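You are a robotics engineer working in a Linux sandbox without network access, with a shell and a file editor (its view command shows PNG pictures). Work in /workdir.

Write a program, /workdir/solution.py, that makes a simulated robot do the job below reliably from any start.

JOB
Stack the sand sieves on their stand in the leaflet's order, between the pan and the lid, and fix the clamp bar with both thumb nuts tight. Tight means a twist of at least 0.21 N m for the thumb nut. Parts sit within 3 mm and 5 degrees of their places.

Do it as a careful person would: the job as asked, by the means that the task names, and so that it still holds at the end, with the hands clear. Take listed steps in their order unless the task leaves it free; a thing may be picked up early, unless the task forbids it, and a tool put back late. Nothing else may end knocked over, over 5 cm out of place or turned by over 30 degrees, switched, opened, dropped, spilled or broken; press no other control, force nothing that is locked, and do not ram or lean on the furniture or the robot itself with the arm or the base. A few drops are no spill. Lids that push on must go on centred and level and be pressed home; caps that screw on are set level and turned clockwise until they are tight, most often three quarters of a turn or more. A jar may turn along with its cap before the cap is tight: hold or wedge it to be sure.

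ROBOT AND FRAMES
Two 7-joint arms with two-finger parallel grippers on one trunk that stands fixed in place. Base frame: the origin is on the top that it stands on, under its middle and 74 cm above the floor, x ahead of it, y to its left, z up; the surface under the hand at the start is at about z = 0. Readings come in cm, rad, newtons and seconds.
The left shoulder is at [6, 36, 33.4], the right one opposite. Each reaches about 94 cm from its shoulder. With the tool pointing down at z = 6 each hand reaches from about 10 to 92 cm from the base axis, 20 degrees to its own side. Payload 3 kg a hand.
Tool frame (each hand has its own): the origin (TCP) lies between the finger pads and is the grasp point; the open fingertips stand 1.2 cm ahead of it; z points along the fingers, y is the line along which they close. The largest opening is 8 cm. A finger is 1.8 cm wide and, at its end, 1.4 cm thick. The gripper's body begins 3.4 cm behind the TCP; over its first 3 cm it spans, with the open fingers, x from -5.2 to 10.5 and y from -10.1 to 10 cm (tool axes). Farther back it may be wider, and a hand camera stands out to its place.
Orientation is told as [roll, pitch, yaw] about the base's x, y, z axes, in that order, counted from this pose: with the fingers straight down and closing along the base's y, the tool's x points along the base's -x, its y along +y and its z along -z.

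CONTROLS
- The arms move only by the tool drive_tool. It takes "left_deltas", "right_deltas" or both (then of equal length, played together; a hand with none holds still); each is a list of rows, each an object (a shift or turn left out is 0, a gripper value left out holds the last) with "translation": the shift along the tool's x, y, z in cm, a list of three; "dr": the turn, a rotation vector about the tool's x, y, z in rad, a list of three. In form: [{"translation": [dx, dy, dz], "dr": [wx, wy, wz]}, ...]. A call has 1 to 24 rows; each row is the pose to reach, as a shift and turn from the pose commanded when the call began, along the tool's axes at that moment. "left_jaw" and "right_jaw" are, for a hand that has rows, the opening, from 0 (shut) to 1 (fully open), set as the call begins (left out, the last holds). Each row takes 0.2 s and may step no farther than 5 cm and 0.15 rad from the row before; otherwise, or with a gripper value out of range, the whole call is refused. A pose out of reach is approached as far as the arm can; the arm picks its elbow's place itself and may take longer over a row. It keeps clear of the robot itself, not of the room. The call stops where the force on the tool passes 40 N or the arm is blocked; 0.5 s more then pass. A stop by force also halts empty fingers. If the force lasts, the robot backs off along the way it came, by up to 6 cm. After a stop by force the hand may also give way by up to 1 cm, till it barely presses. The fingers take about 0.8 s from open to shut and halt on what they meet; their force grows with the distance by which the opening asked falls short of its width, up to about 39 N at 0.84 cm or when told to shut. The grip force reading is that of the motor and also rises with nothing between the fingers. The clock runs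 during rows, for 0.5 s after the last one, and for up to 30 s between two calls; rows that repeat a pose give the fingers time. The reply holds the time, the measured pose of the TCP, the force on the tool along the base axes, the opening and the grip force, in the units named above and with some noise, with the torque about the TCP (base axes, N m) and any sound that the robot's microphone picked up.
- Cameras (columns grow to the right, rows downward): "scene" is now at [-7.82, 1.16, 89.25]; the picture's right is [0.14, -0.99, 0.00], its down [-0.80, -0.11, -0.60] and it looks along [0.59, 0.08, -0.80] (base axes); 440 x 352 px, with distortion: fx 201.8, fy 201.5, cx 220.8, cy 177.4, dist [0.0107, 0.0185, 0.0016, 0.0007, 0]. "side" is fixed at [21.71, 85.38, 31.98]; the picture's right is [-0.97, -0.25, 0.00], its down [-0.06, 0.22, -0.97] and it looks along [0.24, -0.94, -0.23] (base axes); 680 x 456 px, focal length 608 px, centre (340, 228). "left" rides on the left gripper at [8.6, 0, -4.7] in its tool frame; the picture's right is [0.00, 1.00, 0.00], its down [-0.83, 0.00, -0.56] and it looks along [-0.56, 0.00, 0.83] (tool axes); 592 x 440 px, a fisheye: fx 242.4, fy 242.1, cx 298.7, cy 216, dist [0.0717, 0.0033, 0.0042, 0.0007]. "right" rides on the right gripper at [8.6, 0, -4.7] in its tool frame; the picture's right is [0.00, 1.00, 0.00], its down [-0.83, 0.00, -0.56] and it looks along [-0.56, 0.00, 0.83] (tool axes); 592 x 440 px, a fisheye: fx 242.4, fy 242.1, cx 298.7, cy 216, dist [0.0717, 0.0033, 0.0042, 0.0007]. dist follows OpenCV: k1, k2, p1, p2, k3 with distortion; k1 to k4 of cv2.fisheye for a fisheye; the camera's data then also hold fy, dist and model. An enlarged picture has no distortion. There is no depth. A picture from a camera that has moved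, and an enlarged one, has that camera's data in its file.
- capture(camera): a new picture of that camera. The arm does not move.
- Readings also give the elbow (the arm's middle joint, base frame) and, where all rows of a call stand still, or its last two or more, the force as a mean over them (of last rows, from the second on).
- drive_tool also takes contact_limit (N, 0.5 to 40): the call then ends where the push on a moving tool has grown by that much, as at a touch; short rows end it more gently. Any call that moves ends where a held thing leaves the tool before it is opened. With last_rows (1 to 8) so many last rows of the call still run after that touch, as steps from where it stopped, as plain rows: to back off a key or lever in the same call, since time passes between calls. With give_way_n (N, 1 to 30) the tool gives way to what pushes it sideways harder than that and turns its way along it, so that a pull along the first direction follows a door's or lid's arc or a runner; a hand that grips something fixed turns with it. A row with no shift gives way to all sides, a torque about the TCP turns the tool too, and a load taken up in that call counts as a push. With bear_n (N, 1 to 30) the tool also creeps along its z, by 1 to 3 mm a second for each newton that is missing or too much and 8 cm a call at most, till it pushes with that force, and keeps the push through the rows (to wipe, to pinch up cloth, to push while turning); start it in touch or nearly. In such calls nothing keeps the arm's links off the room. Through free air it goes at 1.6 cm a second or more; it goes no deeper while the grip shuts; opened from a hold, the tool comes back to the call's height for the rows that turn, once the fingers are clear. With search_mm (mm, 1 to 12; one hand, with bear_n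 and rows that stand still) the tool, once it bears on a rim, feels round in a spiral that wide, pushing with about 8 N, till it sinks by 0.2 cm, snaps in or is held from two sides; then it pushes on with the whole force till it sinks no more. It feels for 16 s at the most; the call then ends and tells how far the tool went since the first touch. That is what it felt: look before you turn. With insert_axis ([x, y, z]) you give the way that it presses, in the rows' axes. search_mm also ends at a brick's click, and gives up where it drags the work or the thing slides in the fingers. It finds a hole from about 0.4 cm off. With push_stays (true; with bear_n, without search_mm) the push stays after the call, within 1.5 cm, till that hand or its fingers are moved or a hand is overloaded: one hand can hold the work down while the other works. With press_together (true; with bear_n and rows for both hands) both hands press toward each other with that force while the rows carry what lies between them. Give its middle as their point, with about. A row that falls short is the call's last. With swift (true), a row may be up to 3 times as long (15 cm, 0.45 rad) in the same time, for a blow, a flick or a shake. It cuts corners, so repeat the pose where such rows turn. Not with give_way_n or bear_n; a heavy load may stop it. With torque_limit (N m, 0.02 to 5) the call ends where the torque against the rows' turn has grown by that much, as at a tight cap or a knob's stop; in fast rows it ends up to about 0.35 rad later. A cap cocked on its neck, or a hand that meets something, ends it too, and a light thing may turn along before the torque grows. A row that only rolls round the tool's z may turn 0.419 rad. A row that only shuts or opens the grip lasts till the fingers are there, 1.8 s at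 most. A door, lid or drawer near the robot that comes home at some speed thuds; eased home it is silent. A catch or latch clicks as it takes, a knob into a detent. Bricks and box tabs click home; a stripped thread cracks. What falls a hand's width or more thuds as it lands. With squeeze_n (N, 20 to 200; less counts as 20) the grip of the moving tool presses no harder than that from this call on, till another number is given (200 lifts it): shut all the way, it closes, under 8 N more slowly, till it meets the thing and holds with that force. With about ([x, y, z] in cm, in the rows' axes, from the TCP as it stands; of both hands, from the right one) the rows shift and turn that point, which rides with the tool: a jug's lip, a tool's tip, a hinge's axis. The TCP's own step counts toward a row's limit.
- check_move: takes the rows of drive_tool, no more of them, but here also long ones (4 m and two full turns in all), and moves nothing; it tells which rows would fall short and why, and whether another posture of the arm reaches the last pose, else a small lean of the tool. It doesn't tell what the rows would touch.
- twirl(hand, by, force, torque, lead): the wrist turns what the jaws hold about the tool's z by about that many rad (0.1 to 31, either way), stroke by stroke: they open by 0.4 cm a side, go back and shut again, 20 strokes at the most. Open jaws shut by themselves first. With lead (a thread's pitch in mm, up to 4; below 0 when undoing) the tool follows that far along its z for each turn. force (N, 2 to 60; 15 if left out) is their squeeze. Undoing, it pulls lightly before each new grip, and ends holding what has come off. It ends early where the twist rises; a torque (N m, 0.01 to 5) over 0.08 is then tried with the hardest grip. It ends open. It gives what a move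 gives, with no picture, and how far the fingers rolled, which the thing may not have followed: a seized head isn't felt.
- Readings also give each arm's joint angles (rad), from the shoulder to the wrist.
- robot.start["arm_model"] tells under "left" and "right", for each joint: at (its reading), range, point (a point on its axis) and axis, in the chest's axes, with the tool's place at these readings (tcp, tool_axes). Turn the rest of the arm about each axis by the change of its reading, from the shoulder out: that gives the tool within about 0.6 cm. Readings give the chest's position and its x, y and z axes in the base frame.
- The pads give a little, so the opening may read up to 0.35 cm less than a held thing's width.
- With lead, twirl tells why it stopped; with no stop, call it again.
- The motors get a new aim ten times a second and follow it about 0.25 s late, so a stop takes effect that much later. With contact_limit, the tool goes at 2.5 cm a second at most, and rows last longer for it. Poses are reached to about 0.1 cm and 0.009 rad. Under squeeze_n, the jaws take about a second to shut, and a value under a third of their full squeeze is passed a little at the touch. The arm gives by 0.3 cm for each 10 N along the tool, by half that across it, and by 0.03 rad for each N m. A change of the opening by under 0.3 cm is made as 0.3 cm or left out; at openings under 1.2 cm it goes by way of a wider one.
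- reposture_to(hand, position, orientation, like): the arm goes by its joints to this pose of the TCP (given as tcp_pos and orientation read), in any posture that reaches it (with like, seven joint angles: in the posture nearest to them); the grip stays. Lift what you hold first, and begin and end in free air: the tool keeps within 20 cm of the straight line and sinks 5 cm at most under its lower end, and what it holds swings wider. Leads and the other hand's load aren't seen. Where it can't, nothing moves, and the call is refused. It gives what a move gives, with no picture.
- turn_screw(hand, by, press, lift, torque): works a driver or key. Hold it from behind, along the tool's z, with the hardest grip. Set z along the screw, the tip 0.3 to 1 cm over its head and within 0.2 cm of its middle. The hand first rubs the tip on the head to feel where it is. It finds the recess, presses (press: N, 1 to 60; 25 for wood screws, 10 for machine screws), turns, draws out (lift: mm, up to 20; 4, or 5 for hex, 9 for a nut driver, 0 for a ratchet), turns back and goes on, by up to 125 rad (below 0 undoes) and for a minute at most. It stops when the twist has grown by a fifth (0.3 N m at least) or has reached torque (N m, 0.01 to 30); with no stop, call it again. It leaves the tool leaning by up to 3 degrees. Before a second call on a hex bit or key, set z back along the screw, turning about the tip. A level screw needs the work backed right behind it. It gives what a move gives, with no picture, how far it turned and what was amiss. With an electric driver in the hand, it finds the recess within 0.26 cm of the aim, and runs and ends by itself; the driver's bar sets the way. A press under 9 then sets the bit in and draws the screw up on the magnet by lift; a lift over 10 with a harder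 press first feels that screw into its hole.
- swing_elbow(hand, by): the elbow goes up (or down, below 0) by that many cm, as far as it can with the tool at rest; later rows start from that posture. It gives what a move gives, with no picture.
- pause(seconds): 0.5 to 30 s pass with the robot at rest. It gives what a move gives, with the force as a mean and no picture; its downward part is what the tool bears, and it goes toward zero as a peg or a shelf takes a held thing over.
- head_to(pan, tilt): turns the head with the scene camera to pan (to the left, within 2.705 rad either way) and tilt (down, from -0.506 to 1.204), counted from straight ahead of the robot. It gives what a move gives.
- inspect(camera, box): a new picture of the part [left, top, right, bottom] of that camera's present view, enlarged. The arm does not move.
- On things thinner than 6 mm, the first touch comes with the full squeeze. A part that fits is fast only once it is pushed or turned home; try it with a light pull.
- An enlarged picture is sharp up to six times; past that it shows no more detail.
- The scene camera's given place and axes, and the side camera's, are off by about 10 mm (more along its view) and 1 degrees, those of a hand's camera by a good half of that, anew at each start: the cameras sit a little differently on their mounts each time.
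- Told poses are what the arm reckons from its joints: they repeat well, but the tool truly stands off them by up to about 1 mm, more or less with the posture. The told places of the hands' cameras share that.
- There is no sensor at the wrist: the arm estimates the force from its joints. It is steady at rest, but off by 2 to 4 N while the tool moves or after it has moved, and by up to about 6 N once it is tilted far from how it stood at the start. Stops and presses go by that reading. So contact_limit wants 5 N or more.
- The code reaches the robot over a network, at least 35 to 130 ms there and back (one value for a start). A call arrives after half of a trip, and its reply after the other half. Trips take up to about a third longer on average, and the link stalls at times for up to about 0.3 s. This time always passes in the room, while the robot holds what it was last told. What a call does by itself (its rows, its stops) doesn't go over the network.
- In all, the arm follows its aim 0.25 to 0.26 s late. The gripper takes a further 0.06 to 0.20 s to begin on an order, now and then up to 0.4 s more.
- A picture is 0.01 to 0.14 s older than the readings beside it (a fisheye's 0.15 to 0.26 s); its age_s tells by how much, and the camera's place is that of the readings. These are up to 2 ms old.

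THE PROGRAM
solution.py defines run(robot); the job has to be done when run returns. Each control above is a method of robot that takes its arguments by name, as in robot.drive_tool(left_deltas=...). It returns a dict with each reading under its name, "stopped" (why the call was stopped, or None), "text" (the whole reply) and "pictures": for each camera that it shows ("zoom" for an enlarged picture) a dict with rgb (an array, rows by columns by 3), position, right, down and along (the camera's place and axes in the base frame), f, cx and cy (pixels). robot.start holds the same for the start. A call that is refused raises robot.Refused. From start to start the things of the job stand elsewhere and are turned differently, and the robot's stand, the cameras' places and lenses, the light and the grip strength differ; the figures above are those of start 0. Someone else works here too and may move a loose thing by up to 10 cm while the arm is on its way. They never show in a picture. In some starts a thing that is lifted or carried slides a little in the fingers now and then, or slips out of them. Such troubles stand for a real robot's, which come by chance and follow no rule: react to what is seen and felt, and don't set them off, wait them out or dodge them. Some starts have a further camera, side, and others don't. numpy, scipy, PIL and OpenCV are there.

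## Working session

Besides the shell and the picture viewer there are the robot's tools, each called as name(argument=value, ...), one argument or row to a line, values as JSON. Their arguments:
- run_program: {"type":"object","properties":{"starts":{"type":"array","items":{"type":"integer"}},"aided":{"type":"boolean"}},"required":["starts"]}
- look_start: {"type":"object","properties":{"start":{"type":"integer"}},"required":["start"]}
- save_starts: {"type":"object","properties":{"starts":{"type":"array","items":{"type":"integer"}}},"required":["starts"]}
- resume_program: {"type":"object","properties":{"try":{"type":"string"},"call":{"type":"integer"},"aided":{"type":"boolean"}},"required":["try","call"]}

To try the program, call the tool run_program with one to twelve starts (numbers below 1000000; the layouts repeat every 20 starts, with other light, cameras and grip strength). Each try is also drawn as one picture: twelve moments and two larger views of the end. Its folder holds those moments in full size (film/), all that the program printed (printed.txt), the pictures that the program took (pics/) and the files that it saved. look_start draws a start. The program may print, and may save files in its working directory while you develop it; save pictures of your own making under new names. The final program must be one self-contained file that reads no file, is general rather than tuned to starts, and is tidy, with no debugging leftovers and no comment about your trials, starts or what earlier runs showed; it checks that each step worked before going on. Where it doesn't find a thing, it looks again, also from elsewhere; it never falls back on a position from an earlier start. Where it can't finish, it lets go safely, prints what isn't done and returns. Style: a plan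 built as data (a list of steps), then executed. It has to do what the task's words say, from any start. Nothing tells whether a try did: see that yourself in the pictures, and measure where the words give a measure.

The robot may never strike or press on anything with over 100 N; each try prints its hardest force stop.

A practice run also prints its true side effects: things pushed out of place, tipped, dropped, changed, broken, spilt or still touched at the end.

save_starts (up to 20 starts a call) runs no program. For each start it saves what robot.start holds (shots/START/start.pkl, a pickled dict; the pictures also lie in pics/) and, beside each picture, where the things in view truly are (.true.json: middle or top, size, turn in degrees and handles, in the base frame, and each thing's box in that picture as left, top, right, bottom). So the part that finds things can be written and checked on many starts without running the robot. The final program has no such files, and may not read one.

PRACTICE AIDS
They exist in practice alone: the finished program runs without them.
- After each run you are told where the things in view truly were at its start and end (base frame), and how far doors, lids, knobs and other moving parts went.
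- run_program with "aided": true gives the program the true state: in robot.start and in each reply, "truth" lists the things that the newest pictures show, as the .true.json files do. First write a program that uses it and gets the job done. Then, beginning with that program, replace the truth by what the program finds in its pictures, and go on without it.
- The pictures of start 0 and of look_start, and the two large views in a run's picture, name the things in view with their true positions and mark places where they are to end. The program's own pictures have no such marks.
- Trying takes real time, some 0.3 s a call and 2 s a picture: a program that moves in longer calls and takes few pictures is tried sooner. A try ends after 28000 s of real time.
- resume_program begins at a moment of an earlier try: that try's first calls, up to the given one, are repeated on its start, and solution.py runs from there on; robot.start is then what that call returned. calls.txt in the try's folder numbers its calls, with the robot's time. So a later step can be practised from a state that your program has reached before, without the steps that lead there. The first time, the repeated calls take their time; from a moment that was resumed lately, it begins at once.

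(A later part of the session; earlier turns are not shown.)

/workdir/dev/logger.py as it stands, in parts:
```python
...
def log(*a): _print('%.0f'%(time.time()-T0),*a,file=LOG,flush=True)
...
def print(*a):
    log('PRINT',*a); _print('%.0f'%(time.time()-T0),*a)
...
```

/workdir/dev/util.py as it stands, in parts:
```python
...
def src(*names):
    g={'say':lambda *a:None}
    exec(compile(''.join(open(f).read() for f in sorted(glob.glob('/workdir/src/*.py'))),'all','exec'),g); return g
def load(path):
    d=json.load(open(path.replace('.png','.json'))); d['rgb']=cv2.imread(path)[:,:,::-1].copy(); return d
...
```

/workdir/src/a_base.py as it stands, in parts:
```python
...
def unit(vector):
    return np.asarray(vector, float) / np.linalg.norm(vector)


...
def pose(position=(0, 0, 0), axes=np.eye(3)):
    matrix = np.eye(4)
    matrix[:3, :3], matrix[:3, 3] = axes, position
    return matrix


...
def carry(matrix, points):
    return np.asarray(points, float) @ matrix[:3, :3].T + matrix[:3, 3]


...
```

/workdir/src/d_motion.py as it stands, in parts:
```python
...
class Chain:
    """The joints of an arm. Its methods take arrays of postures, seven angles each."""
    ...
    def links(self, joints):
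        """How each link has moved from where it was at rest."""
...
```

```bash
cd /workdir && cat > dev/t_body4.py <<'EOF'
from util import *
import re
g=src(); globals().update({k:v for k,v in g.items() if not k.startswith('__')})
st=pickle.load(open('/workdir/shots/0/start.pkl','rb'))
ch={s:Chain(st['arm_model'][s],pose(st['chest position'],np.array(st['chest axes']).T)) for s in('left','right')}
ok=[];bad=[];ref=[]
for f in sorted(glob.glob('/workdir/runs/0[23]*/log.txt')):
    for l in open(f):
        side='left' if ("'left_deltas'" in l or "'hand': 'left'" in l) else 'right'
        if 'REFUSED' in l and 'like' in l:
            ref.append((side,np.array(re.search(r"'like': \[([^\]]*)\]",l).group(1).split(','),float),f[14:26],l.split('REFUSED')[1][:40].strip())); continue
        m=re.search(r' q\[([^\]]*)\]',l)
        if not m: continue
        (bad if 'blocked' in l else ok).append((side,np.array(m.group(1).split(),float),f[14:26]))
pickle.dump((ok,bad,ref),open('/workdir/dev/body.pkl','wb'))
def feat(side,q):
    c=ch[side]; L=c.links(q)
    P=[carry(L[4],c.wrist+a*7.5*c.axes[5]) for a in(-1,0,1)]
    return np.r_[[[np.hypot(*(p-c.shoulder)[:2]),p[2]] for p in P]].ravel()
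seen=set()
for name,A in(('bad',bad),('ref',ref)):
  for x in A:
    k=tuple(np.round(x[1]*5))
    if k in seen: continue
    seen.add(k); print(name,x[0][0],x[2],x[1],feat(*x[:2]).round(1),x[3:] if name=='ref' and 'no way' not in x[3] else '')
Q=np.array([x[1] for x in ok]); print(len(Q),np.percentile(Q[:,3],[50,90,95,99,99.9,100]))
F=np.array([feat(*x[:2]) for x in ok])
for k in(0,2,4):
    seen=set(); n=0
    for i in np.argsort(F[:,k]):
        key=tuple(np.round(Q[i]*3))
        if key in seen or F[i,k+1]>45: continue
        seen.add(key); print('ok',k,ok[i][0][0],Q[i],F[i].round(1)); n+=1
        if n>5: break
EOF
cd dev && OMP_NUM_THREADS=1 python3 t_body4.py
```

```text
bad r 029_start3/l [ 0.66 -0.84 -0.12  2.82 -0.7   0.72  1.02] [23.8 56.7 20.6 52.8 19.1 48.9] 
bad r 029_start3/l [ 0.78 -0.79 -0.2   2.8  -0.82  0.75  1.12] [25.6 56.4 22.  52.2 19.7 48.1] 
bad r 029_start3/l [ 0.73 -0.78 -0.17  2.8  -0.78  0.72  1.09] [25.6 56.2 22.1 52.1 20.  48.1] 
bad r 031_start1/l [ 0.31  0.21 -1.08  2.85 -2.33 -0.27 -0.16] [32.4 28.  26.8 28.  22.3 27.9] 
bad r 031_start1/l [ 0.11  0.15 -0.92  2.93 -2.35 -0.17 -0.19] [29.6 27.  23.9 27.  19.6 27. ] 
bad r 031_start1/l [ 0.29  0.21 -1.06  2.85 -2.34 -0.26 -0.15] [32.3 27.9 26.8 27.9 22.4 27.8] 
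bad r 032_start13/ [-0.84 -0.48  1.16  2.83 -1.49 -0.05  0.12] [34.4 40.  27.8 36.4 21.3 32.8] 
bad r 033_start6/l [ 0.94 -0.72 -0.76  2.9  -0.32  0.86  0.54] [27.8 41.1 24.  42.8 22.  44.5] 
bad l 035_start10/ [ 1.44  0.01 -1.13  2.88 -2.1  -0.23 -1.48] [20.2 28.3 26.1 29.9 32.6 31.5] 
bad l 035_start10/ [ 1.42  0.   -1.11  2.88 -2.04 -0.17 -1.51] [20.  28.3 26.2 30.  32.8 31.8] 
bad l 035_start10/ [ 1.41 -0.01 -1.09  2.88 -1.88 -0.13 -1.52] [19.4 28.3 26.2 30.2 33.1 32.1] 
bad r 035_start10/ [-0.59  0.1   1.16  2.97 -0.55  0.16 -2.38] [27.3 27.6 22.7 27.7 20.1 27.8] 
bad r 035_start15/ [ 1.2   0.03 -1.02  2.86 -2.06 -0.18 -1.44] [33.4 31.6 26.8 30.  20.7 28.3] 
ref r 020_start0/l [ 0.88 -0.16 -0.74  2.84 -1.74  0.04  0.02] [34.4 37.2 27.7 34.1 20.9 30.9] 
ref r 021_start0/l [ 0.93 -0.16 -0.78  2.83 -1.71  0.03  0.02] [34.7 37.3 28.  34.2 21.2 31. ] 
ref r 029_start2/l [ 0.04 -0.18  0.75  2.72  1.83  0.08  0.44] [25.1 33.4 31.2 37.5 37.4 41.5] 
ref l 029_start2/l [-0.37 -0.25  1.07  2.85  1.49  0.23 -0.08] [34.2 36.7 27.3 33.9 20.5 31.1] 
ref l 029_start2/l [-0.22 -0.2   0.78  2.77  2.21  0.22 -0.34] [35.2 40.  29.8 36.5 24.9 32.9] 
ref r 029_start2/l [-0.17 -0.38  0.89  2.63  0.94  0.54 -0.32] [28.4 40.7 32.8 43.4 38.  46.1] 
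ref r 030_start3/l [ 0.86 -0.22 -0.18  2.66 -1.02  0.21 -0.41] [37.4 45.9 32.3 41.9 27.6 38. ] 
ref l 030_start3/l [ 0.96 -0.1  -0.93  2.81 -1.82 -0.16  0.32] [22.  30.2 28.6 33.1 35.4 36. ] 
ref l 030_start3/l [ 0.86 -0.38 -0.43  2.82 -0.83  0.28  0.14] [23.4 38.2 27.3 40.8 32.3 43.5] 
ref l 030_start3/l [ 1.1  -0.35 -1.07  2.9  -1.81 -0.    1.27] [19.1 30.8 25.7 34.1 32.4 37.4] 
ref l 030_start3/l [ 0.85 -0.19  0.03  2.54  0.01  0.79 -0.23] [36.1 44.9 35.3 44.9 36.  44.9] 
ref l 030_start3/l [ 0.6  -0.13 -0.57  2.86 -1.84 -0.06  1.1 ] [20.4 30.5 27.  33.4 33.7 36.2] 
ref r 030_start3/l [-0.3  -0.19  1.11  2.94  1.86 -0.04  0.14] [17.5 28.8 24.3 31.1 31.3 33.5] 
ref r 030_start3/l [-0.16 -0.2   0.85  2.82  1.71  0.2   0.21] [21.6 31.5 28.3 34.9 34.9 38.3] 
ref r 031_start1/l [-0.31 -0.24  1.16  2.81  1.51  0.13 -0.98] [21.8 31.2 28.6 34.1 35.4 37.1] 
ref l 031_start1/l [ 0.11 -0.27  0.76  2.74  2.01  0.31  0.38] [36.  43.2 30.4 38.9 25.  34.5] 
ref l 031_start1/l [ 0.28 -0.12  0.51  2.56  0.97  0.3  -0.27] [40.7 44.9 35.6 41.2 31.1 37.5] 
ref r 031_start13/ [ 0.11 -0.48  0.68  2.82 -0.63  0.4  -0.02] [30.5 46.1 27.1 41.6 24.8 37.1] 
ref l 031_start13/ [ 0.04 -0.15  0.88  2.97  1.47 -0.06 -0.11] [30.5 32.7 23.3 30.8 16.2 28.9] 
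ref l 031_start13/ [ 0.11 -0.23  0.99  2.66  2.02  0.1  -1.3 ] [38.5 43.3 32.9 38.9 27.6 34.5] 
ref l 031_start13/ [-0.12 -0.14  1.05  2.78  1.73  0.13 -0.97] [36.3 37.3 29.6 34.1 22.9 30.8] 
ref r 031_start4/l [ 0.75 -0.16 -0.82  2.97 -1.7  -0.06  0.1 ] [30.5 33.3 23.3 31.1 16.2 29. ] 
ref r 031_start4/l [ 0.71 -0.16 -0.94  2.92 -2.   -0.04  0.12] [31.6 34.2 25.  31.7 18.7 29.2] 
ref r 031_start4/l [ 0.68 -0.2  -0.79  2.94 -1.73  0.02  0.1 ] [31.4 35.1 24.4 32.5 17.4 29.8] 
ref r 031_start4/l [ 0.9  -0.49 -0.52  2.88 -0.74  0.48 -0.05] [30.1 43.  25.2 41.1 21.7 39.3] 
ref r 031_start4/l [ 0.91 -0.29 -0.77  2.86 -1.48  0.14  0.02] [33.5 39.4 26.9 36.  20.3 32.7] 
ref l 031_start4/l [-0.12 -0.06  0.92  2.65  1.21 -0.01 -0.76] [39.7 39.7 33.6 36.3 27.6 32.9] 
ref l 031_start4/l [-0.11 -0.07  0.91  2.74  2.1  -0.    0.09] [36.9 37.2 30.9 34.2 25.3 31.2] 
ref r 031_start4/l [-0.73 -0.23  1.31  2.92  1.52 -0.11  0.23] [17.8 29.  24.9 30.9 32.1 32.9] 
ref r 031_start4/l [-0.48 -0.26  0.88  2.83  1.54  0.29  0.47] [21.2 32.3 27.9 35.6 34.6 39. ] 
ref l 031_start5/l [-0.43 -0.07  1.24  2.63  1.63  0.1  -0.74] [40.6 40.2 34.2 36.3 27.8 32.5] 
ref r 031_start5/l [ 0.74 -0.06 -0.48  2.68 -1.3   0.19 -0.27] [39.  39.5 32.7 36.  26.4 32.5] 
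ref l 031_start7/l [ 0.67 -0.17 -0.51  2.79 -1.22  0.22 -0.6 ] [23.1 33.  29.1 36.1 35.5 39.3] 
ref l 031_start7/l [-0.4  -0.27  0.88  2.73  1.68  0.3   0.13] [37.  42.6 30.8 38.4 24.6 34.2] 
ref r 031_start7/l [-0.3  -0.03  1.27  2.6   1.51  0.16  0.05] [28.7 32.8 35.1 36.7 41.5 40.6] 
ref r 031_start9/l [-0.65 -0.3   1.12  2.94  1.47 -0.   -0.12] [17.4 30.1 24.4 32.3 31.5 34.5] 
ref l 031_start9/l [-0.15 -0.17  0.91  2.85  1.67 -0.05 -0.39] [34.2 36.4 27.3 33.5 20.5 30.5] 
ref r 031_start9/l [ 0.44 -0.01 -0.35  2.61 -1.28  0.17 -0.38] [41.  40.1 34.8 36.4 28.7 32.7] 
ref r 031_start9/l [-0.11  0.    0.54  2.63  1.79 -0.05  0.12] [27.9 32.  34.2 35.6 40.7 39.1] 
ref r 032_start0/l [-0.35 -0.34  1.12  2.74  1.76  0.27  0.43] [24.4 33.3 30.6 37.4 36.9 41.5] 
ref l 032_start0/l [ 0.96 -0.16 -0.83  2.82 -1.91  0.01  1.63] [22.  31.  28.3 34.2 34.8 37.5] 
ref r 032_start0/l [ 0.5  -0.23 -0.88  2.97 -1.65  0.15 -0.27] [30.5 34.4 23.4 32.  16.3 29.6] 
ref r 032_start0/l [ 0.68 -0.33 -0.34  2.79 -1.01  0.31  0.19] [33.7 44.3 28.3 40.8 23.6 37.3] 
ref r 032_start0/l [ 0.1  -0.13  0.6   2.55  0.59  0.46  0.26] [33.2 39.4 35.8 41.6 39.7 43.8] 
ref r 032_start0/l [ 0.01 -0.03  0.68  2.63  1.27  0.16  0.58] [28.1 32.7 34.2 36.4 40.4 40. ] 
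ref r 032_start1/l [-0.28 -0.14  1.18  2.81  1.59 -0.14 -0.92] [21.7 30.1 28.6 32.9 35.6 35.7] 
ref l 032_start1/l [-0.05 -0.22  1.03  2.72  1.37  0.26  0.35] [37.7 40.3 31.3 36.9 25.  33.5] 
ref r 032_start1/l [ 0.34 -0.22 -0.17  2.81 -1.04  0.3   0.81] [34.1 40.8 28.3 37.6 23.1 34.3] 
ref r 032_start1/l [ 1.07 -0.1  -0.8   2.66 -1.5   0.2  -2.49] [39.6 41.  33.2 37.1 26.8 33.2] 
ref r 032_start10/ [ 0.08 -0.26  0.62  2.9   1.87  0.11  0.25] [19.3 31.7 25.7 35.1 32.1 38.6] 
ref l 032_start10/ [ 1.09 -0.48 -0.36  2.9  -1.05  0.3  -1.33] [19.8 37.6 24.5 41.1 30.  44.6] 
ref l 032_start10/ [ 1.17 -0.36 -0.65  2.84 -0.95  0.15 -2.32] [22.4 36.3 27.2 38.7 32.8 41.1] 
ref r 032_start10/ [ 0.11 -0.32  0.81  2.87  1.94  0.16 -0.23] [20.5 32.3 26.6 36.1 32.7 40. ] 
ref l 032_start11/ [-0.35 -0.2   1.28  2.67  1.75  0.02 -0.61] [39.3 40.3 32.9 36.4 26.6 32.5] 
ref l 032_start11/ [-0.09 -0.18  0.98  2.68  1.14  0.11 -2.91] [38.5 40.7 32.5 37.5 26.9 34.4] 
ref r 032_start11/ [-0.31 -0.62  0.95  2.83  1.06  0.52  0.13] [21.7 38.8 27.  40.8 33.  42.8] 
ref r 032_start12/ [-0.02 -0.02  0.7   2.75  1.85  0.18  0.35] [24.  30.2 30.5 33.1 37.2 36. ] 
ref l 032_start12/ [-0.5  -0.14  0.99  2.82  1.55  0.07 -0.59] [35.2 36.2 28.3 33.4 21.4 30.5] 
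ref l 032_start12/ [ 0.78  0.01 -0.68  2.65 -1.8  -0.    1.04] [27.3 31.4 33.7 34.8 40.2 38.2] 
ref r 032_start12/ [-0.57 -0.12  1.17  2.72  1.55  0.23  0.26] [24.8 31.5 31.5 34.8 38.2 38.2] 
ref r 032_start13/ [-0.94 -0.31  0.84  2.97 -2.31 -0.34 -0.27] [29.1 34.3 23.4 33.5 19.1 32.6] 
ref r 032_start13/ [-1.07 -0.28  1.1   2.91 -2.41 -0.35 -0.29] [30.6 33.2 25.4 32.8 21.5 32.5] 
ref r 032_start13/ [-0.27 -0.4   0.84  2.85 -1.09  0.25 -0.28] [32.6 42.3 27.  37.9 21.6 33.5] 
ref r 032_start14/ [ 0.21 -0.08  0.51  2.76  1.83  0.14  1.32] [23.8 31.3 30.2 34.5 36.8 37.8] 
ref l 032_start14/ [ 0.63  0.05 -0.41  2.56 -1.3   0.18  0.57] [30.2 32.1 36.4 35.8 42.6 39.5] 
ref l 032_start14/ [-0.25 -0.02  0.68  2.8   1.78  0.14 -1.17] [35.8 34.6 28.9 32.  22.1 29.4] 
ref r 032_start14/ [-0.42 -0.13  1.15  2.68  1.48  0.13  0.08] [26.2 32.4 32.6 36.  39.2 39.6] 
ref r 032_start14/ [-0.31 -0.18  1.01  2.74  1.94  0.06  0.16] [24.7 32.1 30.8 35.8 36.9 39.5] 
ref r 032_start15/ [-0.23 -0.37  0.93  2.8   1.88  0.25  0.37] [22.7 33.6 28.6 37.9 34.6 42.3] 
ref l 032_start15/ [-0.37 -0.29  1.3   2.7   1.68  0.09 -0.28] [38.5 40.  32.  36.2 25.5 32.5] 
ref l 032_start15/ [ 1.11 -0.22 -0.49  2.7  -0.98  0.08  1.63] [26.7 36.7 31.4 40.  36.8 43.2] 
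ref r 032_start15/ [-0.36 -0.16  0.89  2.83  1.75  0.2   0.68] [21.2 30.7 28.  33.8 34.7 36.9] 
ref r 032_start6/l [-0.24 -0.1   0.91  2.83  1.84  0.25  0.87] [21.3 29.9 28.  32.7 34.8 35.5] 
ref l 032_start6/l [-0.19 -0.31  1.03  2.74  1.49  0.1   0.08] [37.  41.5 30.6 37.7 24.2 34. ] 
ref l 032_start6/l [ 0.92 -0.19 -0.68  2.97 -2.1  -0.26 -0.29] [17.6 29.6 23.4 32.  29.8 34.5] 
ref l 032_start6/l [-0.07 -0.26  0.69  2.83  2.23  0.23  0.1 ] [33.2 40.2 27.8 36.6 23.1 33. ] 
ref r 032_start6/l [ 0.48 -0.2  -0.86  2.93 -1.75  0.25 -0.24] [31.7 35.1 24.7 32.4 17.8 29.8] 
ref r 032_start6/l [ 0.82 -0.15 -0.78  2.8  -1.83 -0.09 -0.33] [35.5 38.  28.9 34.7 22.5 31.3] 
ref r 032_start8/l [-0.27 -0.22  1.18  2.94  1.54  0.08  0.67] [17.2 29.1 24.3 31.1 31.5 33.2] 
ref l 032_start8/l [ 0.74 -0.34 -0.54  2.97 -1.71  0.13 -2.53] [16.7 31.9 23.4 35.4 30.  38.9] 
ref l 032_start8/l [-0.33 -0.3   0.9   2.94  1.75  0.2   1.1 ] [31.2 36.7 24.4 33.6 17.6 30.6] 
ref r 032_start8/l [-0.21 -0.31  1.03  2.95  1.78  0.11 -0.12] [17.2 29.9 24.1 32.8 31.  35.7] 
ref r 032_start8/l [-0.14  0.17  0.84  2.41  1.3   0.19 -0.46] [34.9 32.9 40.8 37.3 46.7 41.7] 
ref r 033_start0/l [-0.26 -0.11  0.93  2.69  1.44  0.24  0.29] [25.9 32.6 32.3 36.2 38.8 39.8] 
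ref r 033_start0/l [ 0.47 -0.2  -0.9   2.97 -1.93  0.19 -0.3 ] [30.2 33.9 23.4 31.5 16.8 29.1] 
ref r 033_start0/l [ 0.41 -0.28 -0.77  2.96 -1.61  0.35 -0.28] [30.7 36.3 23.8 33.5 16.8 30.7] 
ref r 033_start0/l [ 0.86 -0.2  -0.78  2.79 -1.57  0.19  0.24] [35.8 39.5 29.2 36.  22.6 32.4] 
ref l 033_start0/l [-0.88 -0.45  1.23  2.82  0.78  0.63 -0.35] [33.6 35.5 28.2 35.5 24.1 35.5] 
ref l 033_start0/l [-0.88 -0.12  1.17  2.75  1.71  0.11 -0.41] [37.3 37.3 30.5 34.1 23.8 30.8] 
ref r 033_start10/ [-0.09 -0.25  1.1   2.88  2.06  0.03 -0.47] [20.4 29.9 26.4 33.1 32.7 36.2] 
ref r 033_start10/ [-0.77 -0.55  1.26  2.93  0.97  0.65 -0.43] [19.6 33.7 24.7 33.7 30.9 33.7] 
ref r 033_start10/ [-0.66 -0.17  1.07  2.85  1.76  0.18 -0.46] [20.5 30.  27.3 32.8 34.2 35.7] 
ref l 033_start10/ [-0.34 -0.4   1.21  2.82  1.73  0.4  -0.33] [34.9 38.8 28.3 35.2 21.6 31.7] 
ref l 033_start10/ [-0.15 -0.18  0.76  2.71  1.48  0.25  0.11] [37.9 41.6 31.5 37.7 25.2 33.8] 
ref r 033_start11/ [ 0.81 -0.21 -0.89  2.97 -1.68  0.02 -0.32] [30.5 34.  23.4 31.7 16.3 29.3] 
ref r 033_start11/ [ 0.88 -0.18 -0.7   2.91 -2.01  0.13 -0.01] [31.9 35.8 25.4 33.  19.3 30.2] 
ref r 033_start11/ [-0.93 -0.14  1.24  2.8   1.75  0.11 -0.38] [22.1 30.  28.9 32.9 35.8 35.8] 
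ref l 033_start11/ [-0.31 -0.43  0.79  2.79  0.46  0.72  0.07] [32.3 40.5 28.4 40.5 26.1 40.5] 
ref l 033_start11/ [-0.7  -0.11  1.11  2.78  1.52  0.17 -0.05] [36.5 36.4 29.6 33.5 22.7 30.5] 
ref l 033_start11/ [-0.17 -0.31  0.84  2.94  1.58  0.55 -0.13] [31.3 37.1 24.4 34.1 17.5 31.2] 
ref r 033_start15/ [ 0.64 -0.22 -0.76  2.97 -1.82 -0.06 -0.37] [30.3 34.9 23.4 32.3 16.6 29.7] 
ref r 033_start15/ [ 0.53 -0.2  -0.76  2.95 -1.83  0.07 -0.19] [31.  35.  24.1 32.4 17.3 29.7] 
ref r 033_start15/ [-0.19 -0.12  0.69  2.72  1.42  0.3  -0.03] [24.9 32.7 31.4 36.2 37.9 39.8] 
ref l 033_start15/ [-0.32 -0.08  0.85  2.64  1.45  0.23  0.05] [40.2 40.9 33.8 37.1 27.5 33.2] 
ref r 033_start15/ [-0.63 -0.16  0.98  2.73  1.83  0.11 -0.25] [24.8 32.2 31.1 35.9 37.4 39.6] 
ref l 033_start15/ [ 0.06 -0.11  0.81  2.83  1.88 -0.09 -0.27] [34.7 36.  28.  33.1 21.5 30.2] 
ref r 033_start6/l [-0.21 -0.15  1.06  2.85  1.94 -0.03  0.05] [20.9 29.8 27.3 32.6 33.9 35.4] 
ref r 033_start6/l [ 0.53 -0.16 -0.87  2.93 -1.8   0.15 -0.13] [31.7 34.2 24.7 31.7 17.8 29.3] 
ref r 033_start6/l [ 0.95 -0.2  -0.89  2.79 -1.59  0.2   0.26] [35.9 38.9 29.2 35.5 22.5 32. ] 
ref l 033_start6/l [-0.5  -0.47  0.96  2.82  0.61  0.71 -0.09] [32.5 38.7 27.8 38.7 24.6 38.8] 
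ref l 033_start6/l [-0.56 -0.14  0.97  2.81  1.57  0.21 -0.02] [35.5 36.6 28.6 33.6 21.8 30.7] 
ref r 033_start8/l [-0.04 -0.25  0.74  2.88 -0.62  0.17  0.6 ] [30.7 37.8 26.3 34.9 23.2 32. ] 
ref r 034_start0/l [ 0.49 -0.17 -0.81  2.93 -1.85  0.08 -0.25] [31.6 34.7 24.7 32.1 18.  29.5] 
ref l 034_start0/l [-0.65 -0.3   1.04  2.78  1.73  0.29 -0.3 ] [35.9 40.3 29.4 36.5 23.  32.6] 
ref r 034_start10/ [-0.47 -0.64  1.02  2.85  0.76  0.83 -0.13] [22.4 39.7 26.6 39.6 32.  39.6] 
ref r 034_start10/ [-0.51 -0.21  0.96  2.81  1.66  0.27 -0.31] [21.9 31.5 28.6 34.8 35.3 38.2] 
ref l 034_start10/ [-0.25 -0.22  0.85  2.72  1.56  0.27  0.03] [37.5 41.8 31.2 37.9 24.8 33.9] 
ref r 034_start11/ [ 0.79 -0.19 -0.83  2.97 -1.68  0.01 -0.28] [30.5 33.9 23.4 31.6 16.3 29.3] 
ref r 034_start11/ [ 0.71 -0.17 -0.85  2.92 -1.97  0.01 -0.28] [31.7 34.8 25.  32.2 18.7 29.6] 
ref l 034_start11/ [-0.79 -0.54  1.26  2.9   0.94  0.65 -0.41] [31.7 34.2 25.7 34.2 20.7 34.2] 
ref l 034_start11/ [-0.95 -0.15  1.36  2.84  1.73  0.12 -0.26] [34.6 34.2 27.6 31.7 20.6 29.1] 
ref r 034_start12/ [-0.19 -0.16  0.87  2.69  1.63  0.2   0.29] [25.8 33.4 32.2 37.4 38.6 41.3] 
ref l 034_start12/ [-0.51 -0.21  0.9   2.73  1.56  0.27 -0.16] [37.4 41.  31.  37.2 24.5 33.3] 
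ref l 034_start12/ [ 0.82 -0.2  -0.74  2.97 -1.87 -0.08 -0.49] [16.7 29.5 23.4 32.  30.3 34.6] 
ref l 034_start12/ [ 0.7  -0.39 -0.01  2.8  -0.01  0.74  0.69] [28.4 42.7 27.4 42.7 28.5 42.7] 
ref l 034_start12/ [ 0.83 -0.26 -0.42  2.84 -1.04  0.3   0.12] [22.1 34.4 27.4 37.3 33.2 40.2] 
ref r 034_start14/ [-0.36 -0.13  0.93  2.76  1.44  0.21  0.35] [23.6 31.6 30.2 34.8 36.9 38. ] 
ref l 034_start14/ [ 0.63 -0.14 -0.62  2.71 -1.4   0.21  0.84] [25.3 33.5 31.6 37.2 37.9 40.9] 
ref r 034_start14/ [-0.47 -0.08  0.94  2.69  1.69  0.13  0.  ] [25.8 32.  32.4 35.6 38.9 39.2] 
ref l 034_start14/ [-0.49 -0.24  1.04  2.76  1.74  0.22 -0.18] [36.6 39.9 30.1 36.1 23.7 32.3] 
ref r 034_start15/ [ 0.72 -0.2  -0.86  2.97 -1.78 -0.05 -0.04] [30.4 34.  23.4 31.6 16.4 29.2] 
ref l 034_start15/ [-0.9  -0.45  1.33  2.83  0.84  0.6  -0.35] [33.6 34.1 28.  34.1 23.5 34.1] 
ref l 034_start15/ [-0.84 -0.11  1.21  2.75  1.73  0.09 -0.39] [37.3 37.  30.5 33.8 23.8 30.6] 
ref l 034_start15/ [ 0.04 -0.09  0.78  2.87  1.36 -0.07  0.22] [33.6 34.2 26.7 31.9 19.8 29.6] 
ref r 034_start6/l [-0.19 -0.16  1.06  2.87  1.93 -0.04  0.11] [20.2 29.6 26.7 32.3 33.4 35.1] 
ref r 034_start6/l [ 0.57 -0.23 -0.88  2.97 -1.61  0.17 -0.18] [30.5 34.4 23.4 32.  16.3 29.7] 
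ref r 034_start6/l [ 0.49 -0.25 -0.25  2.79 -0.11  0.6   0.33] [30.5 38.9 28.8 38.8 29.  38.8] 
ref r 034_start6/l [ 0.68 -0.02 -0.66  2.73 -1.39  0.09  0.04] [37.9 36.6 31.2 33.6 24.5 30.6] 
ref l 034_start6/l [ 0.8  -0.18 -0.44  2.81 -1.    0.25 -0.02] [23.3 33.4 28.5 36.  34.4 38.7] 
ref l 034_start6/l [-0.12 -0.05  0.62  2.6   1.49  0.16  0.13] [41.2 41.9 35.  37.8 28.7 33.7] 
ref l 034_start8/l [-0.21 -0.34  1.01  2.95  1.92  0.14  0.45] [30.7 36.5 24.1 33.3 17.6 30.1] 
ref l 034_start8/l [-0.64 -0.44  1.09  2.79  0.66  0.68 -0.13] [33.8 37.7 29.  37.7 25.5 37.7] 
ref l 034_start8/l [-0.67 -0.1   1.09  2.72  1.63  0.13 -0.73] [38.2 38.2 31.5 34.8 24.8 31.4] 
ref r 035_start0/l [-0.26 -0.17  1.08  2.73  1.76  0.06  0.53] [24.6 31.9 31.1 35.6 37.6 39.2] 
ref l 035_start0/l [-0.65 -0.18  1.09  2.61  1.62  0.29 -0.11] [40.6 43.2 34.5 38.9 28.4 34.6] 
ref r 035_start0/l [-0.83 -0.33  1.08  2.85  0.6   0.53 -0.31] [24.2 34.9 27.3 34.9 31.9 34.9] 
ref r 035_start0/l [-0.9  -0.06  1.07  2.76  1.63  0.06 -0.07] [23.4 30.3 30.2 33.3 37.1 36.3] 
ref r 035_start0/l [ 0.78  0.2  -0.98  2.66 -2.69 -0.41 -2.01] [36.9 31.1 33.3 31.1 31.1 31. ] 
ref r 035_start0/l [ 0.82 -0.2  -0.28  2.67 -1.06  0.13 -3.25] [37.6 44.7 32.2 40.8 27.3 37. ] 
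ref r 035_start10/ [-0.33 -0.58  1.1   2.79  0.75  0.79  0.11] [24.6 39.3 28.7 39.3 34.  39.3] 
ref r 035_start10/ [-0.33 -0.18  1.13  2.75  1.69  0.19  0.18] [23.9 31.5 30.5 35.  37.1 38.5] 
ref r 035_start10/ [-0.43  0.02  1.18  2.39 -0.53  1.    0.3 ] [43.9 44.7 40.6 42.3 38.3 39.8] 
ref l 035_start10/ [ 0.01 -0.22  0.1   2.83 -0.87  0.25 -1.64] [23.3 34.1 27.7 37.1 33.  40.1] 
ref l 035_start10/ [ 0.32 -0.01 -0.38  2.8  -1.73 -0.02 -2.29] [22.  29.3 28.9 31.8 35.9 34.4] 
ref l 035_start10/ [ 1.67 -0.08 -1.44  2.89 -1.82  0.08 -3.32] [18.9 28.1 25.8 30.1 32.9 32.2] 
ref l 035_start10/ [ 1.64 -0.08 -1.36  2.85 -1.79  0.1  -3.27] [20.3 28.7 27.2 31.1 34.3 33.4] 
ref l 035_start10/ [ 1.1  -0.07 -0.92  2.96 -1.67 -0.14 -1.21] [16.2 28.  23.5 29.7 30.8 31.4] 
ref l 035_start10/ [ 1.29 -0.02 -1.03  2.91 -1.94 -0.19 -1.41] [18.5 28.1 25.1 29.8 32.  31.5] 
ref l 035_start10/ [ 1.08 -0.15 -0.87  2.97 -1.12  0.11 -1.34] [17.2 29.4 23.3 30.8 30.  32.2] 
ref l 035_start10/ [ 1.25 -0.07 -0.99  2.92 -1.58 -0.03 -1.43] [17.6 28.4 24.9 30.3 32.1 32.2] 
ref l 035_start10/ [ 1.33 -0.04 -1.05  2.9  -1.81 -0.1  -1.47] [18.6 28.3 25.5 30.2 32.6 32.1] 
ref l 035_start10/ [ 0.78 -0.08 -0.35  2.92 -0.09  0.3  -1.87] [25.5 31.2 25.  31.2 26.7 31.2] 
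ref l 035_start10/ [ 0.98 -0.26 -0.83  2.94 -1.59  0.26 -0.58] [17.5 30.6 24.4 33.3 31.4 36.1] 
ref l 035_start10/ [ 0.07 -0.22  0.68  2.97  1.84  0.13 -0.91] [30.3 35.3 23.4 32.6 16.7 29.9] 
ref r 035_start10/ [-0.42 -0.41  0.97  2.81  1.67  0.46 -0.19] [22.  33.9 28.3 38.  34.6 42. ] 
ref r 035_start10/ [ 1.9  -0.55 -1.48  2.92 -1.15  0.61 -1.29] [31.6 31.1 25.  31.1 19.  31.1] 
ref r 035_start10/ [ 1.86 -0.5  -1.41  2.91 -1.07  0.58 -1.29] [31.8 32.  25.4 31.9 19.7 31.8] 
ref r 035_start10/ [ 1.87 -0.52 -1.43  2.92 -1.06  0.58 -1.29] [31.4 31.5 25.  31.6 19.4 31.7] 
ref r 035_start10/ [-1.35  0.35  1.83  2.95 -0.9   0.44 -2.15] [29.9 31.2 24.  31.2 19.2 31.2] 
ref r 035_start10/ [ 1.91 -0.59 -1.5   2.91 -1.18  0.64 -2.67] [32.  31.2 25.3 31.2 19.2 31.2] 
ref r 035_start10/ [ 1.89 -0.49 -1.42  2.91 -1.09  0.61 -2.67] [31.8 31.9 25.3 31.8 19.6 31.6] 
ref r 035_start10/ [-1.35  0.35  1.83  2.95 -0.9   0.43  0.99] [29.9 31.2 24.  31.2 19.2 31.2] 
ref r 035_start10/ [-0.87  0.3   1.71  2.18 -0.16  0.9  -0.  ] [46.1 49.7 44.  50.9 43.1 52.1] 
ref r 035_start11/ [ 0.76 -0.08 -0.66  2.92 -1.88 -0.   -0.03] [31.9 33.  25.  30.9 18.2 28.8] 
ref r 035_start11/ [ 0.07 -0.15  0.66  2.71  1.41  0.04 -0.54] [25.3 33.6 31.6 37.3 37.9 41.1] 
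ref l 035_start11/ [ 0.27 -0.27  0.36  2.66  0.91  0.38  0.01] [36.8 46.6 32.  43.1 27.8 39.5] 
ref l 035_start11/ [-0.05 -0.09  0.72  2.74  1.44  0.04 -0.75] [37.5 38.3 30.8 35.  24.2 31.7] 
ref l 035_start11/ [-0.18  0.41  0.54  2.64  1.69  2.74  0.61] [39.9 24.4 32.5 23.5 25.3 22.7] 
ref l 035_start11/ [-0.37  0.31  0.66  2.48  1.29  2.21  0.38] [45.4 33.5 38.8 30.2 32.2 27. ] 
ref l 035_start11/ [ 0.74 -0.14 -0.73  2.97 -1.93  0.01 -0.91] [16.7 28.9 23.3 31.  30.2 33.2] 
ref l 035_start11/ [ 1.26 -0.15 -1.16  2.87 -2.17 -0.04 -0.73] [21.1 29.3 26.6 31.8 32.8 34.4] 
ref l 035_start11/ [ 1.43 -0.35 -0.95  2.97 -1.37  0.48  0.08] [16.8 31.2 23.4 33.4 30.3 35.6] 
ref l 035_start11/ [ 1.35 -0.25 -1.06  2.92 -1.77  0.22 -0.33] [18.2 29.7 25.1 32.5 32.  35.2] 
ref l 035_start11/ [ 1.31 -0.2  -1.11  2.9  -1.96  0.09 -0.54] [19.2 29.3 25.7 32.  32.4 34.7] 
ref l 035_start11/ [ 1.28 -0.18 -1.14  2.89 -2.06  0.03 -0.64] [19.9 29.2 26.  31.8 32.4 34.5] 
ref l 035_start11/ [ 1.45 -0.51 -0.8   2.79 -0.51  0.79  1.09] [25.4 42.  28.  41.9 32.2 41.9] 
ref l 035_start11/ [ 1.36 -0.33 -0.98  2.83 -1.34  0.38  0.17] [21.5 33.2 27.9 36.1 34.4 39. ] 
ref l 035_start11/ [-1.45  0.13  1.77  2.65 -0.25  0.62 -0.59] [32.8 35.9 33.6 35.9 36.  35.9] 
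ref r 035_start11/ [-0.65 -0.35  1.07  2.78  1.73  0.34 -0.04] [23.  33.  29.4 36.9 35.7 40.9] 
ref r 035_start11/ [-1.2  -0.12  1.47  2.84 -2.2  -0.24  1.81] [33.6 32.5 27.6 31.1 22.3 29.8] 
ref l 035_start11/ [ 0.31 -0.09  0.5   2.72  1.61  0.01 -3.22] [38.  39.4 31.4 35.8 24.8 32.2] 
ref r 035_start11/ [ 0.51 -0.15  0.17  2.66  1.1   0.25  0.91] [27.6 35.8 32.8 39.7 38.4 43.5] 
ref r 035_start11/ [ 0.07  0.04  0.6   2.65  1.87 -0.09  0.84] [27.4 30.8 33.7 33.9 40.2 37.1] 
ref r 035_start12/ [-0.02 -0.    0.69  2.78  1.85  0.18  0.34] [22.9 29.4 29.6 32.  36.4 34.6] 
ref l 035_start12/ [-0.11 -0.32  0.98  2.82  1.71  0.07 -1.31] [34.7 40.  28.2 36.2 21.7 32.5] 
ref l 035_start12/ [ 1.1   0.01 -0.87  2.66 -2.03 -0.11  0.17] [27.6 31.5 33.4 34.6 39.5 37.6] 
ref l 035_start12/ [ 1.12 -0.24 -0.51  2.72 -0.76  0.1  -1.53] [27.1 37.5 30.8 39.9 35.6 42.3] 
ref r 035_start12/ [-0.81 -0.52  1.2   2.85  0.83  0.67 -0.37] [22.8 35.9 27.2 35.9 32.8 35.8] 
ref r 035_start12/ [-0.93 -0.16  1.22  2.79  1.73  0.14 -0.21] [22.5 30.3 29.3 33.4 36.1 36.5] 
ref r 035_start14/ [ 0.26 -0.08  0.68  2.82  2.17 -0.01  0.65] [22.9 30.4 28.3 32.9 34.3 35.5] 
ref r 035_start14/ [-0.16 -0.19  0.98  2.84  1.71 -0.05 -2.05] [20.8 30.6 27.7 33.7 34.5 36.8] 
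ref r 035_start14/ [ 0.   -0.38  0.74  2.61  0.45  0.44 -1.78] [30.7 44.8 32.8 45.4 36.4 46. ] 
ref l 035_start14/ [ 0.63  0.05 -0.4   2.56 -1.31  0.18 -0.99] [30.2 32.  36.4 35.8 42.7 39.5] 
ref l 035_start14/ [ 0.64  0.14 -0.7   2.59 -1.98 -0.12  0.09] [29.5 30.1 35.5 32.8 41.9 35.5] 
ref l 035_start14/ [-0.79 -0.44  1.27  2.76  0.73  0.65 -0.17] [35.2 36.3 30.1 36.3 26.2 36.3] 
ref l 035_start14/ [-0.76 -0.07  1.25  2.72  1.6   0.1  -1.69] [38.3 37.3 31.5 34.  24.7 30.8] 
ref r 035_start14/ [-0.59 -0.17  1.18  2.72  1.49  0.27 -1.39] [24.8 32.  31.4 35.4 38.1 38.7] 
ref r 035_start14/ [-0.77  0.06  1.32  2.75  1.95 -0.08 -2.19] [24.2 29.8 30.5 32.2 37.1 34.6] 
ref r 035_start15/ [ 0.73 -0.12 -0.83  2.97 -1.73 -0.18 -0.01] [30.5 32.4 23.3 30.5 16.1 28.5] 
ref r 035_start15/ [ 0.69 -0.16 -0.74  2.96 -1.61 -0.09 -0.03] [30.9 33.8 23.7 31.5 16.5 29.3] 
ref r 035_start15/ [ 0.69 -0.29 -0.48  2.97 -0.89  0.21  0.79] [29.2 36.4 23.4 34.6 18.8 32.8] 
ref l 035_start15/ [-0.31 -0.11  0.82  2.67  1.46  0.23  0.01] [39.3 40.8 32.9 37.  26.5 33.2] 
ref l 035_start15/ [ 0.26 -0.12  0.66  2.94  1.49 -0.06  0.27] [31.5 33.5 24.3 31.3 17.2 29.2] 
ref r 035_start15/ [-0.43 -0.26  0.91  2.73  1.61  0.38 -0.19] [24.5 34.  30.8 38.  37.1 42.1] 
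ref r 035_start15/ [ 0.81 -0.12 -0.75  2.97 -1.73  0.01 -1.05] [30.5 32.6 23.3 30.6 16.1 28.6] 
ref r 035_start15/ [ 1.03 -0.09 -0.99  2.97 -1.52  0.02 -0.59] [30.5 31.3 23.2 29.7 15.9 28.1] 
ref r 035_start15/ [ 1.12 -0.03 -1.01  2.91 -1.79 -0.08 -1.01] [32.3 31.8 25.2 29.9 18.1 28.1] 
ref r 035_start15/ [ 1.15 -0.01 -1.02  2.9  -1.84 -0.11 -1.14] [32.6 31.6 25.5 29.8 18.6 28. ] 
ref r 035_start15/ [-0.21 -0.11  0.98  2.9   1.71  0.26 -2.96] [18.5 29.  25.6 31.3 32.7 33.6] 
ref l 035_start6/l [-0.61 -0.24  1.36  2.49  1.49  0.25 -0.6 ] [43.6 45.7 37.8 41.2 32.  36.6] 
ref l 035_start6/l [-0.61 -0.02  1.17  2.65  2.   -0.02 -0.26] [39.7 38.6 33.6 35.3 27.8 32. ] 
ref l 035_start6/l [-0.14  0.44  0.45  2.52  2.07  2.69  0.51] [42.9 24.5 36.4 23.8 30.5 23. ] 
ref l 035_start6/l [ 1.59 -0.29 -1.12  2.6  -1.52  0.14 -1.86] [28.6 36.2 34.5 40.6 40.5 45. ] 
ref l 035_start6/l [-0.59  0.17  1.62  2.1  -0.68  1.24  1.12] [43.2 49.8 45.5 52.8 48.7 55.9] 
ref l 035_start6/l [-0.41 -0.14  0.93  2.55  1.61  0.25 -1.47] [41.9 45.4 36.  40.7 30.2 36. ] 
ref l 035_start6/l [-0.42  0.09  0.9   2.53  2.11 -0.12 -2.29] [43.  39.3 37.3 36.2 32.  33.1] 
ref r 035_start6/l [-0.45 -0.19  1.02  2.6   1.64  0.28 -1.02] [28.7 35.3 34.7 39.8 40.7 44.3] 
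ref r 035_start6/l [-0.5   0.03  1.01  2.61  2.14 -0.08 -1.63] [29.6 32.5 34.9 35.5 40.6 38.5] 
ref r 035_start8/l [-0.32 -0.57  1.11  2.83  0.78  0.76  0.09] [23.4 38.1 27.6 38.  33.  38. ] 
ref r 035_start8/l [-0.13 -0.25  0.79  2.71 -0.84  0.23 -2.18] [36.  43.1 31.3 39.1 27.2 35.1] 
ref r 035_start8/l [-0.44 -0.23  0.93  2.73 -1.57 -0.08 -2.23] [37.3 41.2 30.9 37.4 24.5 33.5] 
ref l 035_start8/l [ 0.71 -0.26 -0.67  2.92 -1.43  0.23 -2.82] [18.3 31.6 25.  34.5 31.9 37.3] 
ref l 035_start8/l [-0.84 -0.19  1.29  2.59  0.07  0.69  0.44] [36.6 37.3 35.2 38.4 35.4 39.5] 
ref l 035_start8/l [ 0.07 -0.41  0.81  2.89  1.38 -0.17  0.39] [32.2 40.5 25.8 37.2 19.5 34. ] 
ref l 035_start8/l [ 0.97 -0.34 -0.93  2.97 -1.77  0.01 -0.52] [16.6 30.4 23.4 33.4 30.3 36.4] 
ref l 035_start8/l [ 0.95 -0.34 -0.85  2.96 -1.67  0.06 -0.57] [16.9 31.  23.8 34.1 30.6 37.2] 
ref l 035_start8/l [ 1.14 -0.29 -0.97  2.85 -0.5   0.51  0.63] [24.9 35.1 27.3 35.1 31.3 35.1] 
ref l 035_start8/l [ 1.14 -0.03 -1.01  2.75 -1.57  0.05  0.61] [23.7 30.2 30.5 33.1 37.4 36.1] 
ref l 035_start8/l [-0.67  0.49  0.72  2.77  1.45  2.83 -1.39] [35.1 22.  27.6 21.8 20.1 21.6] 
ref l 035_start8/l [-0.67  0.07  0.74  2.57  1.13  2.37 -1.08] [42.1 38.8 36.1 35.3 30.4 31.8] 
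ref l 035_start8/l [-0.65  0.28  0.7   2.67  1.29  2.6  -1.24] [39.6 29.7 32.5 27.5 25.6 25.3] 
ref r 035_start8/l [ 0.91 -0.24 -0.78  2.9  -1.7   0.    0.44] [32.5 37.2 25.7 34.1 18.9 31. ] 
11058 [2.65 2.88 2.92 2.96 2.98 3.03]
ok 0 r [-0.39 -1.32  0.98  2.96  0.95  1.42  0.55] [14.9 44.8 20.8 44.8 27.6 44.8]
ok 0 r [-0.75 -0.23  1.37  2.97  1.8   0.    0.01] [16.  27.8 23.1 29.7 30.3 31.7]
ok 0 l [ 0.75 -0.11 -0.52  2.97 -1.88  0.17 -0.7 ] [16.5 28.8 23.3 30.8 30.3 32.8]
ok 0 r [-0.77 -0.22  1.43  2.96  1.93 -0.04 -0.06] [16.6 27.5 23.4 29.5 30.5 31.6]
ok 0 r [-0.2  -0.16  0.79  2.96  1.75  0.08 -0.04] [16.6 29.1 23.7 31.4 30.8 33.7]
ok 0 r [-0.19 -0.15  0.95  2.97  1.94  0.13  0.81] [16.6 28.5 23.3 30.6 30.2 32.7]
ok 2 l [ 0.41 -0.66  0.24  3.03  0.45  0.41  0.24] [23.8 42.5 20.  41.3 18.5 40.1]
ok 2 l [ 0.09 -0.85  0.63  3.    0.91  0.69 -0.04] [25.8 45.3 20.2 43.2 15.9 41.1]
ok 2 r [-0.39 -1.32  0.98  2.96  0.95  1.42  0.55] [14.9 44.8 20.8 44.8 27.6 44.8]
ok 2 r [ 0.86 -0.69 -0.11  2.96 -0.09  0.88 -1.48] [23.  44.5 21.  44.5 21.6 44.5]
ok 2 l [ 0.13 -0.73  0.5   2.98  0.8   0.64 -0.04] [26.2 45.  21.1 42.9 17.4 40.8]
ok 2 l [-0.54 -0.94  1.23  3.03  1.57  0.89 -0.65] [28.2 38.2 21.4 35.7 14.8 33.2]
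ok 4 l [-0.54 -0.94  1.23  3.03  1.57  0.89 -0.65] [28.2 38.2 21.4 35.7 14.8 33.2]
ok 4 l [ 0.09 -0.85  0.63  3.    0.91  0.69 -0.04] [25.8 45.3 20.2 43.2 15.9 41.1]
ok 4 l [-0.44 -0.04  1.36  2.96  1.64 -0.27 -0.21] [30.7 30.3 23.3 28.9 16.  27.5]
ok 4 l [ 0.06 -0.15  0.86  2.97  1.45 -0.05 -0.1 ] [30.5 32.7 23.3 30.9 16.2 29. ]
ok 4 l [-0.23 -0.23  1.33  2.97  1.88 -0.04  0.14] [30.3 32.  23.2 29.9 16.3 27.9]
ok 4 r [ 0.68 -0.17 -0.6   2.97 -1.52 -0.01  0.01] [30.5 34.1 23.4 31.8 16.3 29.6]
```

```bash
cd /workdir && cat > dev/t_body5.py <<'EOF'
from util import *
g=src(); globals().update({k:v for k,v in g.items() if not k.startswith('__')})
st=pickle.load(open('/workdir/shots/0/start.pkl','rb'))
ch={s:Chain(st['arm_model'][s],pose(st['chest position'],np.array(st['chest axes']).T)) for s in('left','right')}
ok,bad,ref=pickle.load(open('/workdir/dev/body.pkl','rb'))
c=ch['left']
seen=set(); B=[]
for x in bad:
    k=tuple(np.round(x[1]*5))
    if k not in seen and x[1][1]>-0.6: seen.add(k); B.append(x[1])
B=np.array(B); O=np.array([x[1] for x in ok if x[1][3]>2.6])
def d(Q,a,b,back=0):
    L=c.links(Q); fore=unit(c.axes[4]*(c.axes[4]@(c.elbow-c.wrist)))
    p=L[4][:,:3,:3]@(c.wrist+a*c.axes[5]+back*fore)+L[4][:,:3,3]; s=L[0][:,:3,:3]@(c.shoulder+b*c.axes[1])+L[0][:,:3,3]
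    return np.linalg.norm(p-s,axis=1)
print(B)
for a in(-7.5,7.5):
  for b in(-7.5,7.5): print(a,b,d(B,a,b).round(1),np.percentile(d(O,a,b),[0,0.05,0.2,1]).round(1))
for name,sel in(('q3<0',B[:,2]<0),('q3>0',B[:,2]>0)):
  res=[]
  for a in np.arange(-12,12.1,2):
    for b in np.arange(-14,14.1,2):
      for back in(-3,0,3,6):
        x=d(B[sel],a,b,back); o=d(O,a,b,back); res.append((np.sum(o<x.max()),a,b,back,x.min(),x.max(),o.min()))
  print(name); print(np.array(sorted(res)[:5]))
EOF
cd dev && OMP_NUM_THREADS=1 python3 t_body5.py
```

```text
[[ 0.31  0.21 -1.08  2.85 -2.33 -0.27 -0.16]
 [ 0.11  0.15 -0.92  2.93 -2.35 -0.17 -0.19]
 [ 0.29  0.21 -1.06  2.85 -2.34 -0.26 -0.15]
 [-0.84 -0.48  1.16  2.83 -1.49 -0.05  0.12]
 [ 1.44  0.01 -1.13  2.88 -2.1  -0.23 -1.48]
 [ 1.42  0.   -1.11  2.88 -2.04 -0.17 -1.51]
 [ 1.41 -0.01 -1.09  2.88 -1.88 -0.13 -1.52]
 [-0.59  0.1   1.16  2.97 -0.55  0.16 -2.38]
 [ 1.2   0.03 -1.02  2.86 -2.06 -0.18 -1.44]]
-7.5 -7.5 [30.2 27.5 30.2 14.9 28.  27.7 27.  13.8 28.3] [13.6 13.8 14.9 16.4]
-7.5 7.5 [16.1 14.3 16.2 28.3 14.1 13.9 13.7 28.1 14.9] [13.5 13.8 14.  14.8]
7.5 -7.5 [39.1 35.7 39.  28.4 39.2 39.4 39.8 22.4 39.6] [ 9.3 10.6 11.7 13.2]
7.5 7.5 [27.2 25.8 27.3 41.9 26.6 26.8 27.1 34.1 27.9] [18.9 19.2 21.  22.9]
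q3<0
[[ 25.   -12.    14.     3.     4.15   6.51   4.15]
 [ 25.   -12.    14.     6.     1.93   5.24   1.95]
 [ 27.   -12.    14.    -3.     9.9   11.24   9.9 ]
 [ 27.   -12.    14.     0.     6.97   8.68   6.97]
 [ 29.   -10.    14.     3.     5.22   7.51   5.21]]
q3>0
[[  0.   -10.   -12.     0.     9.63  10.03  10.07]
 [  0.   -10.   -12.     3.     7.81   8.04   8.23]
 [  0.   -10.   -12.     6.     6.84   6.88   7.22]
 [  0.   -10.   -10.    -3.    13.39  13.51  13.88]
 [  0.   -10.   -10.     0.    11.19  11.3   11.68]]
```

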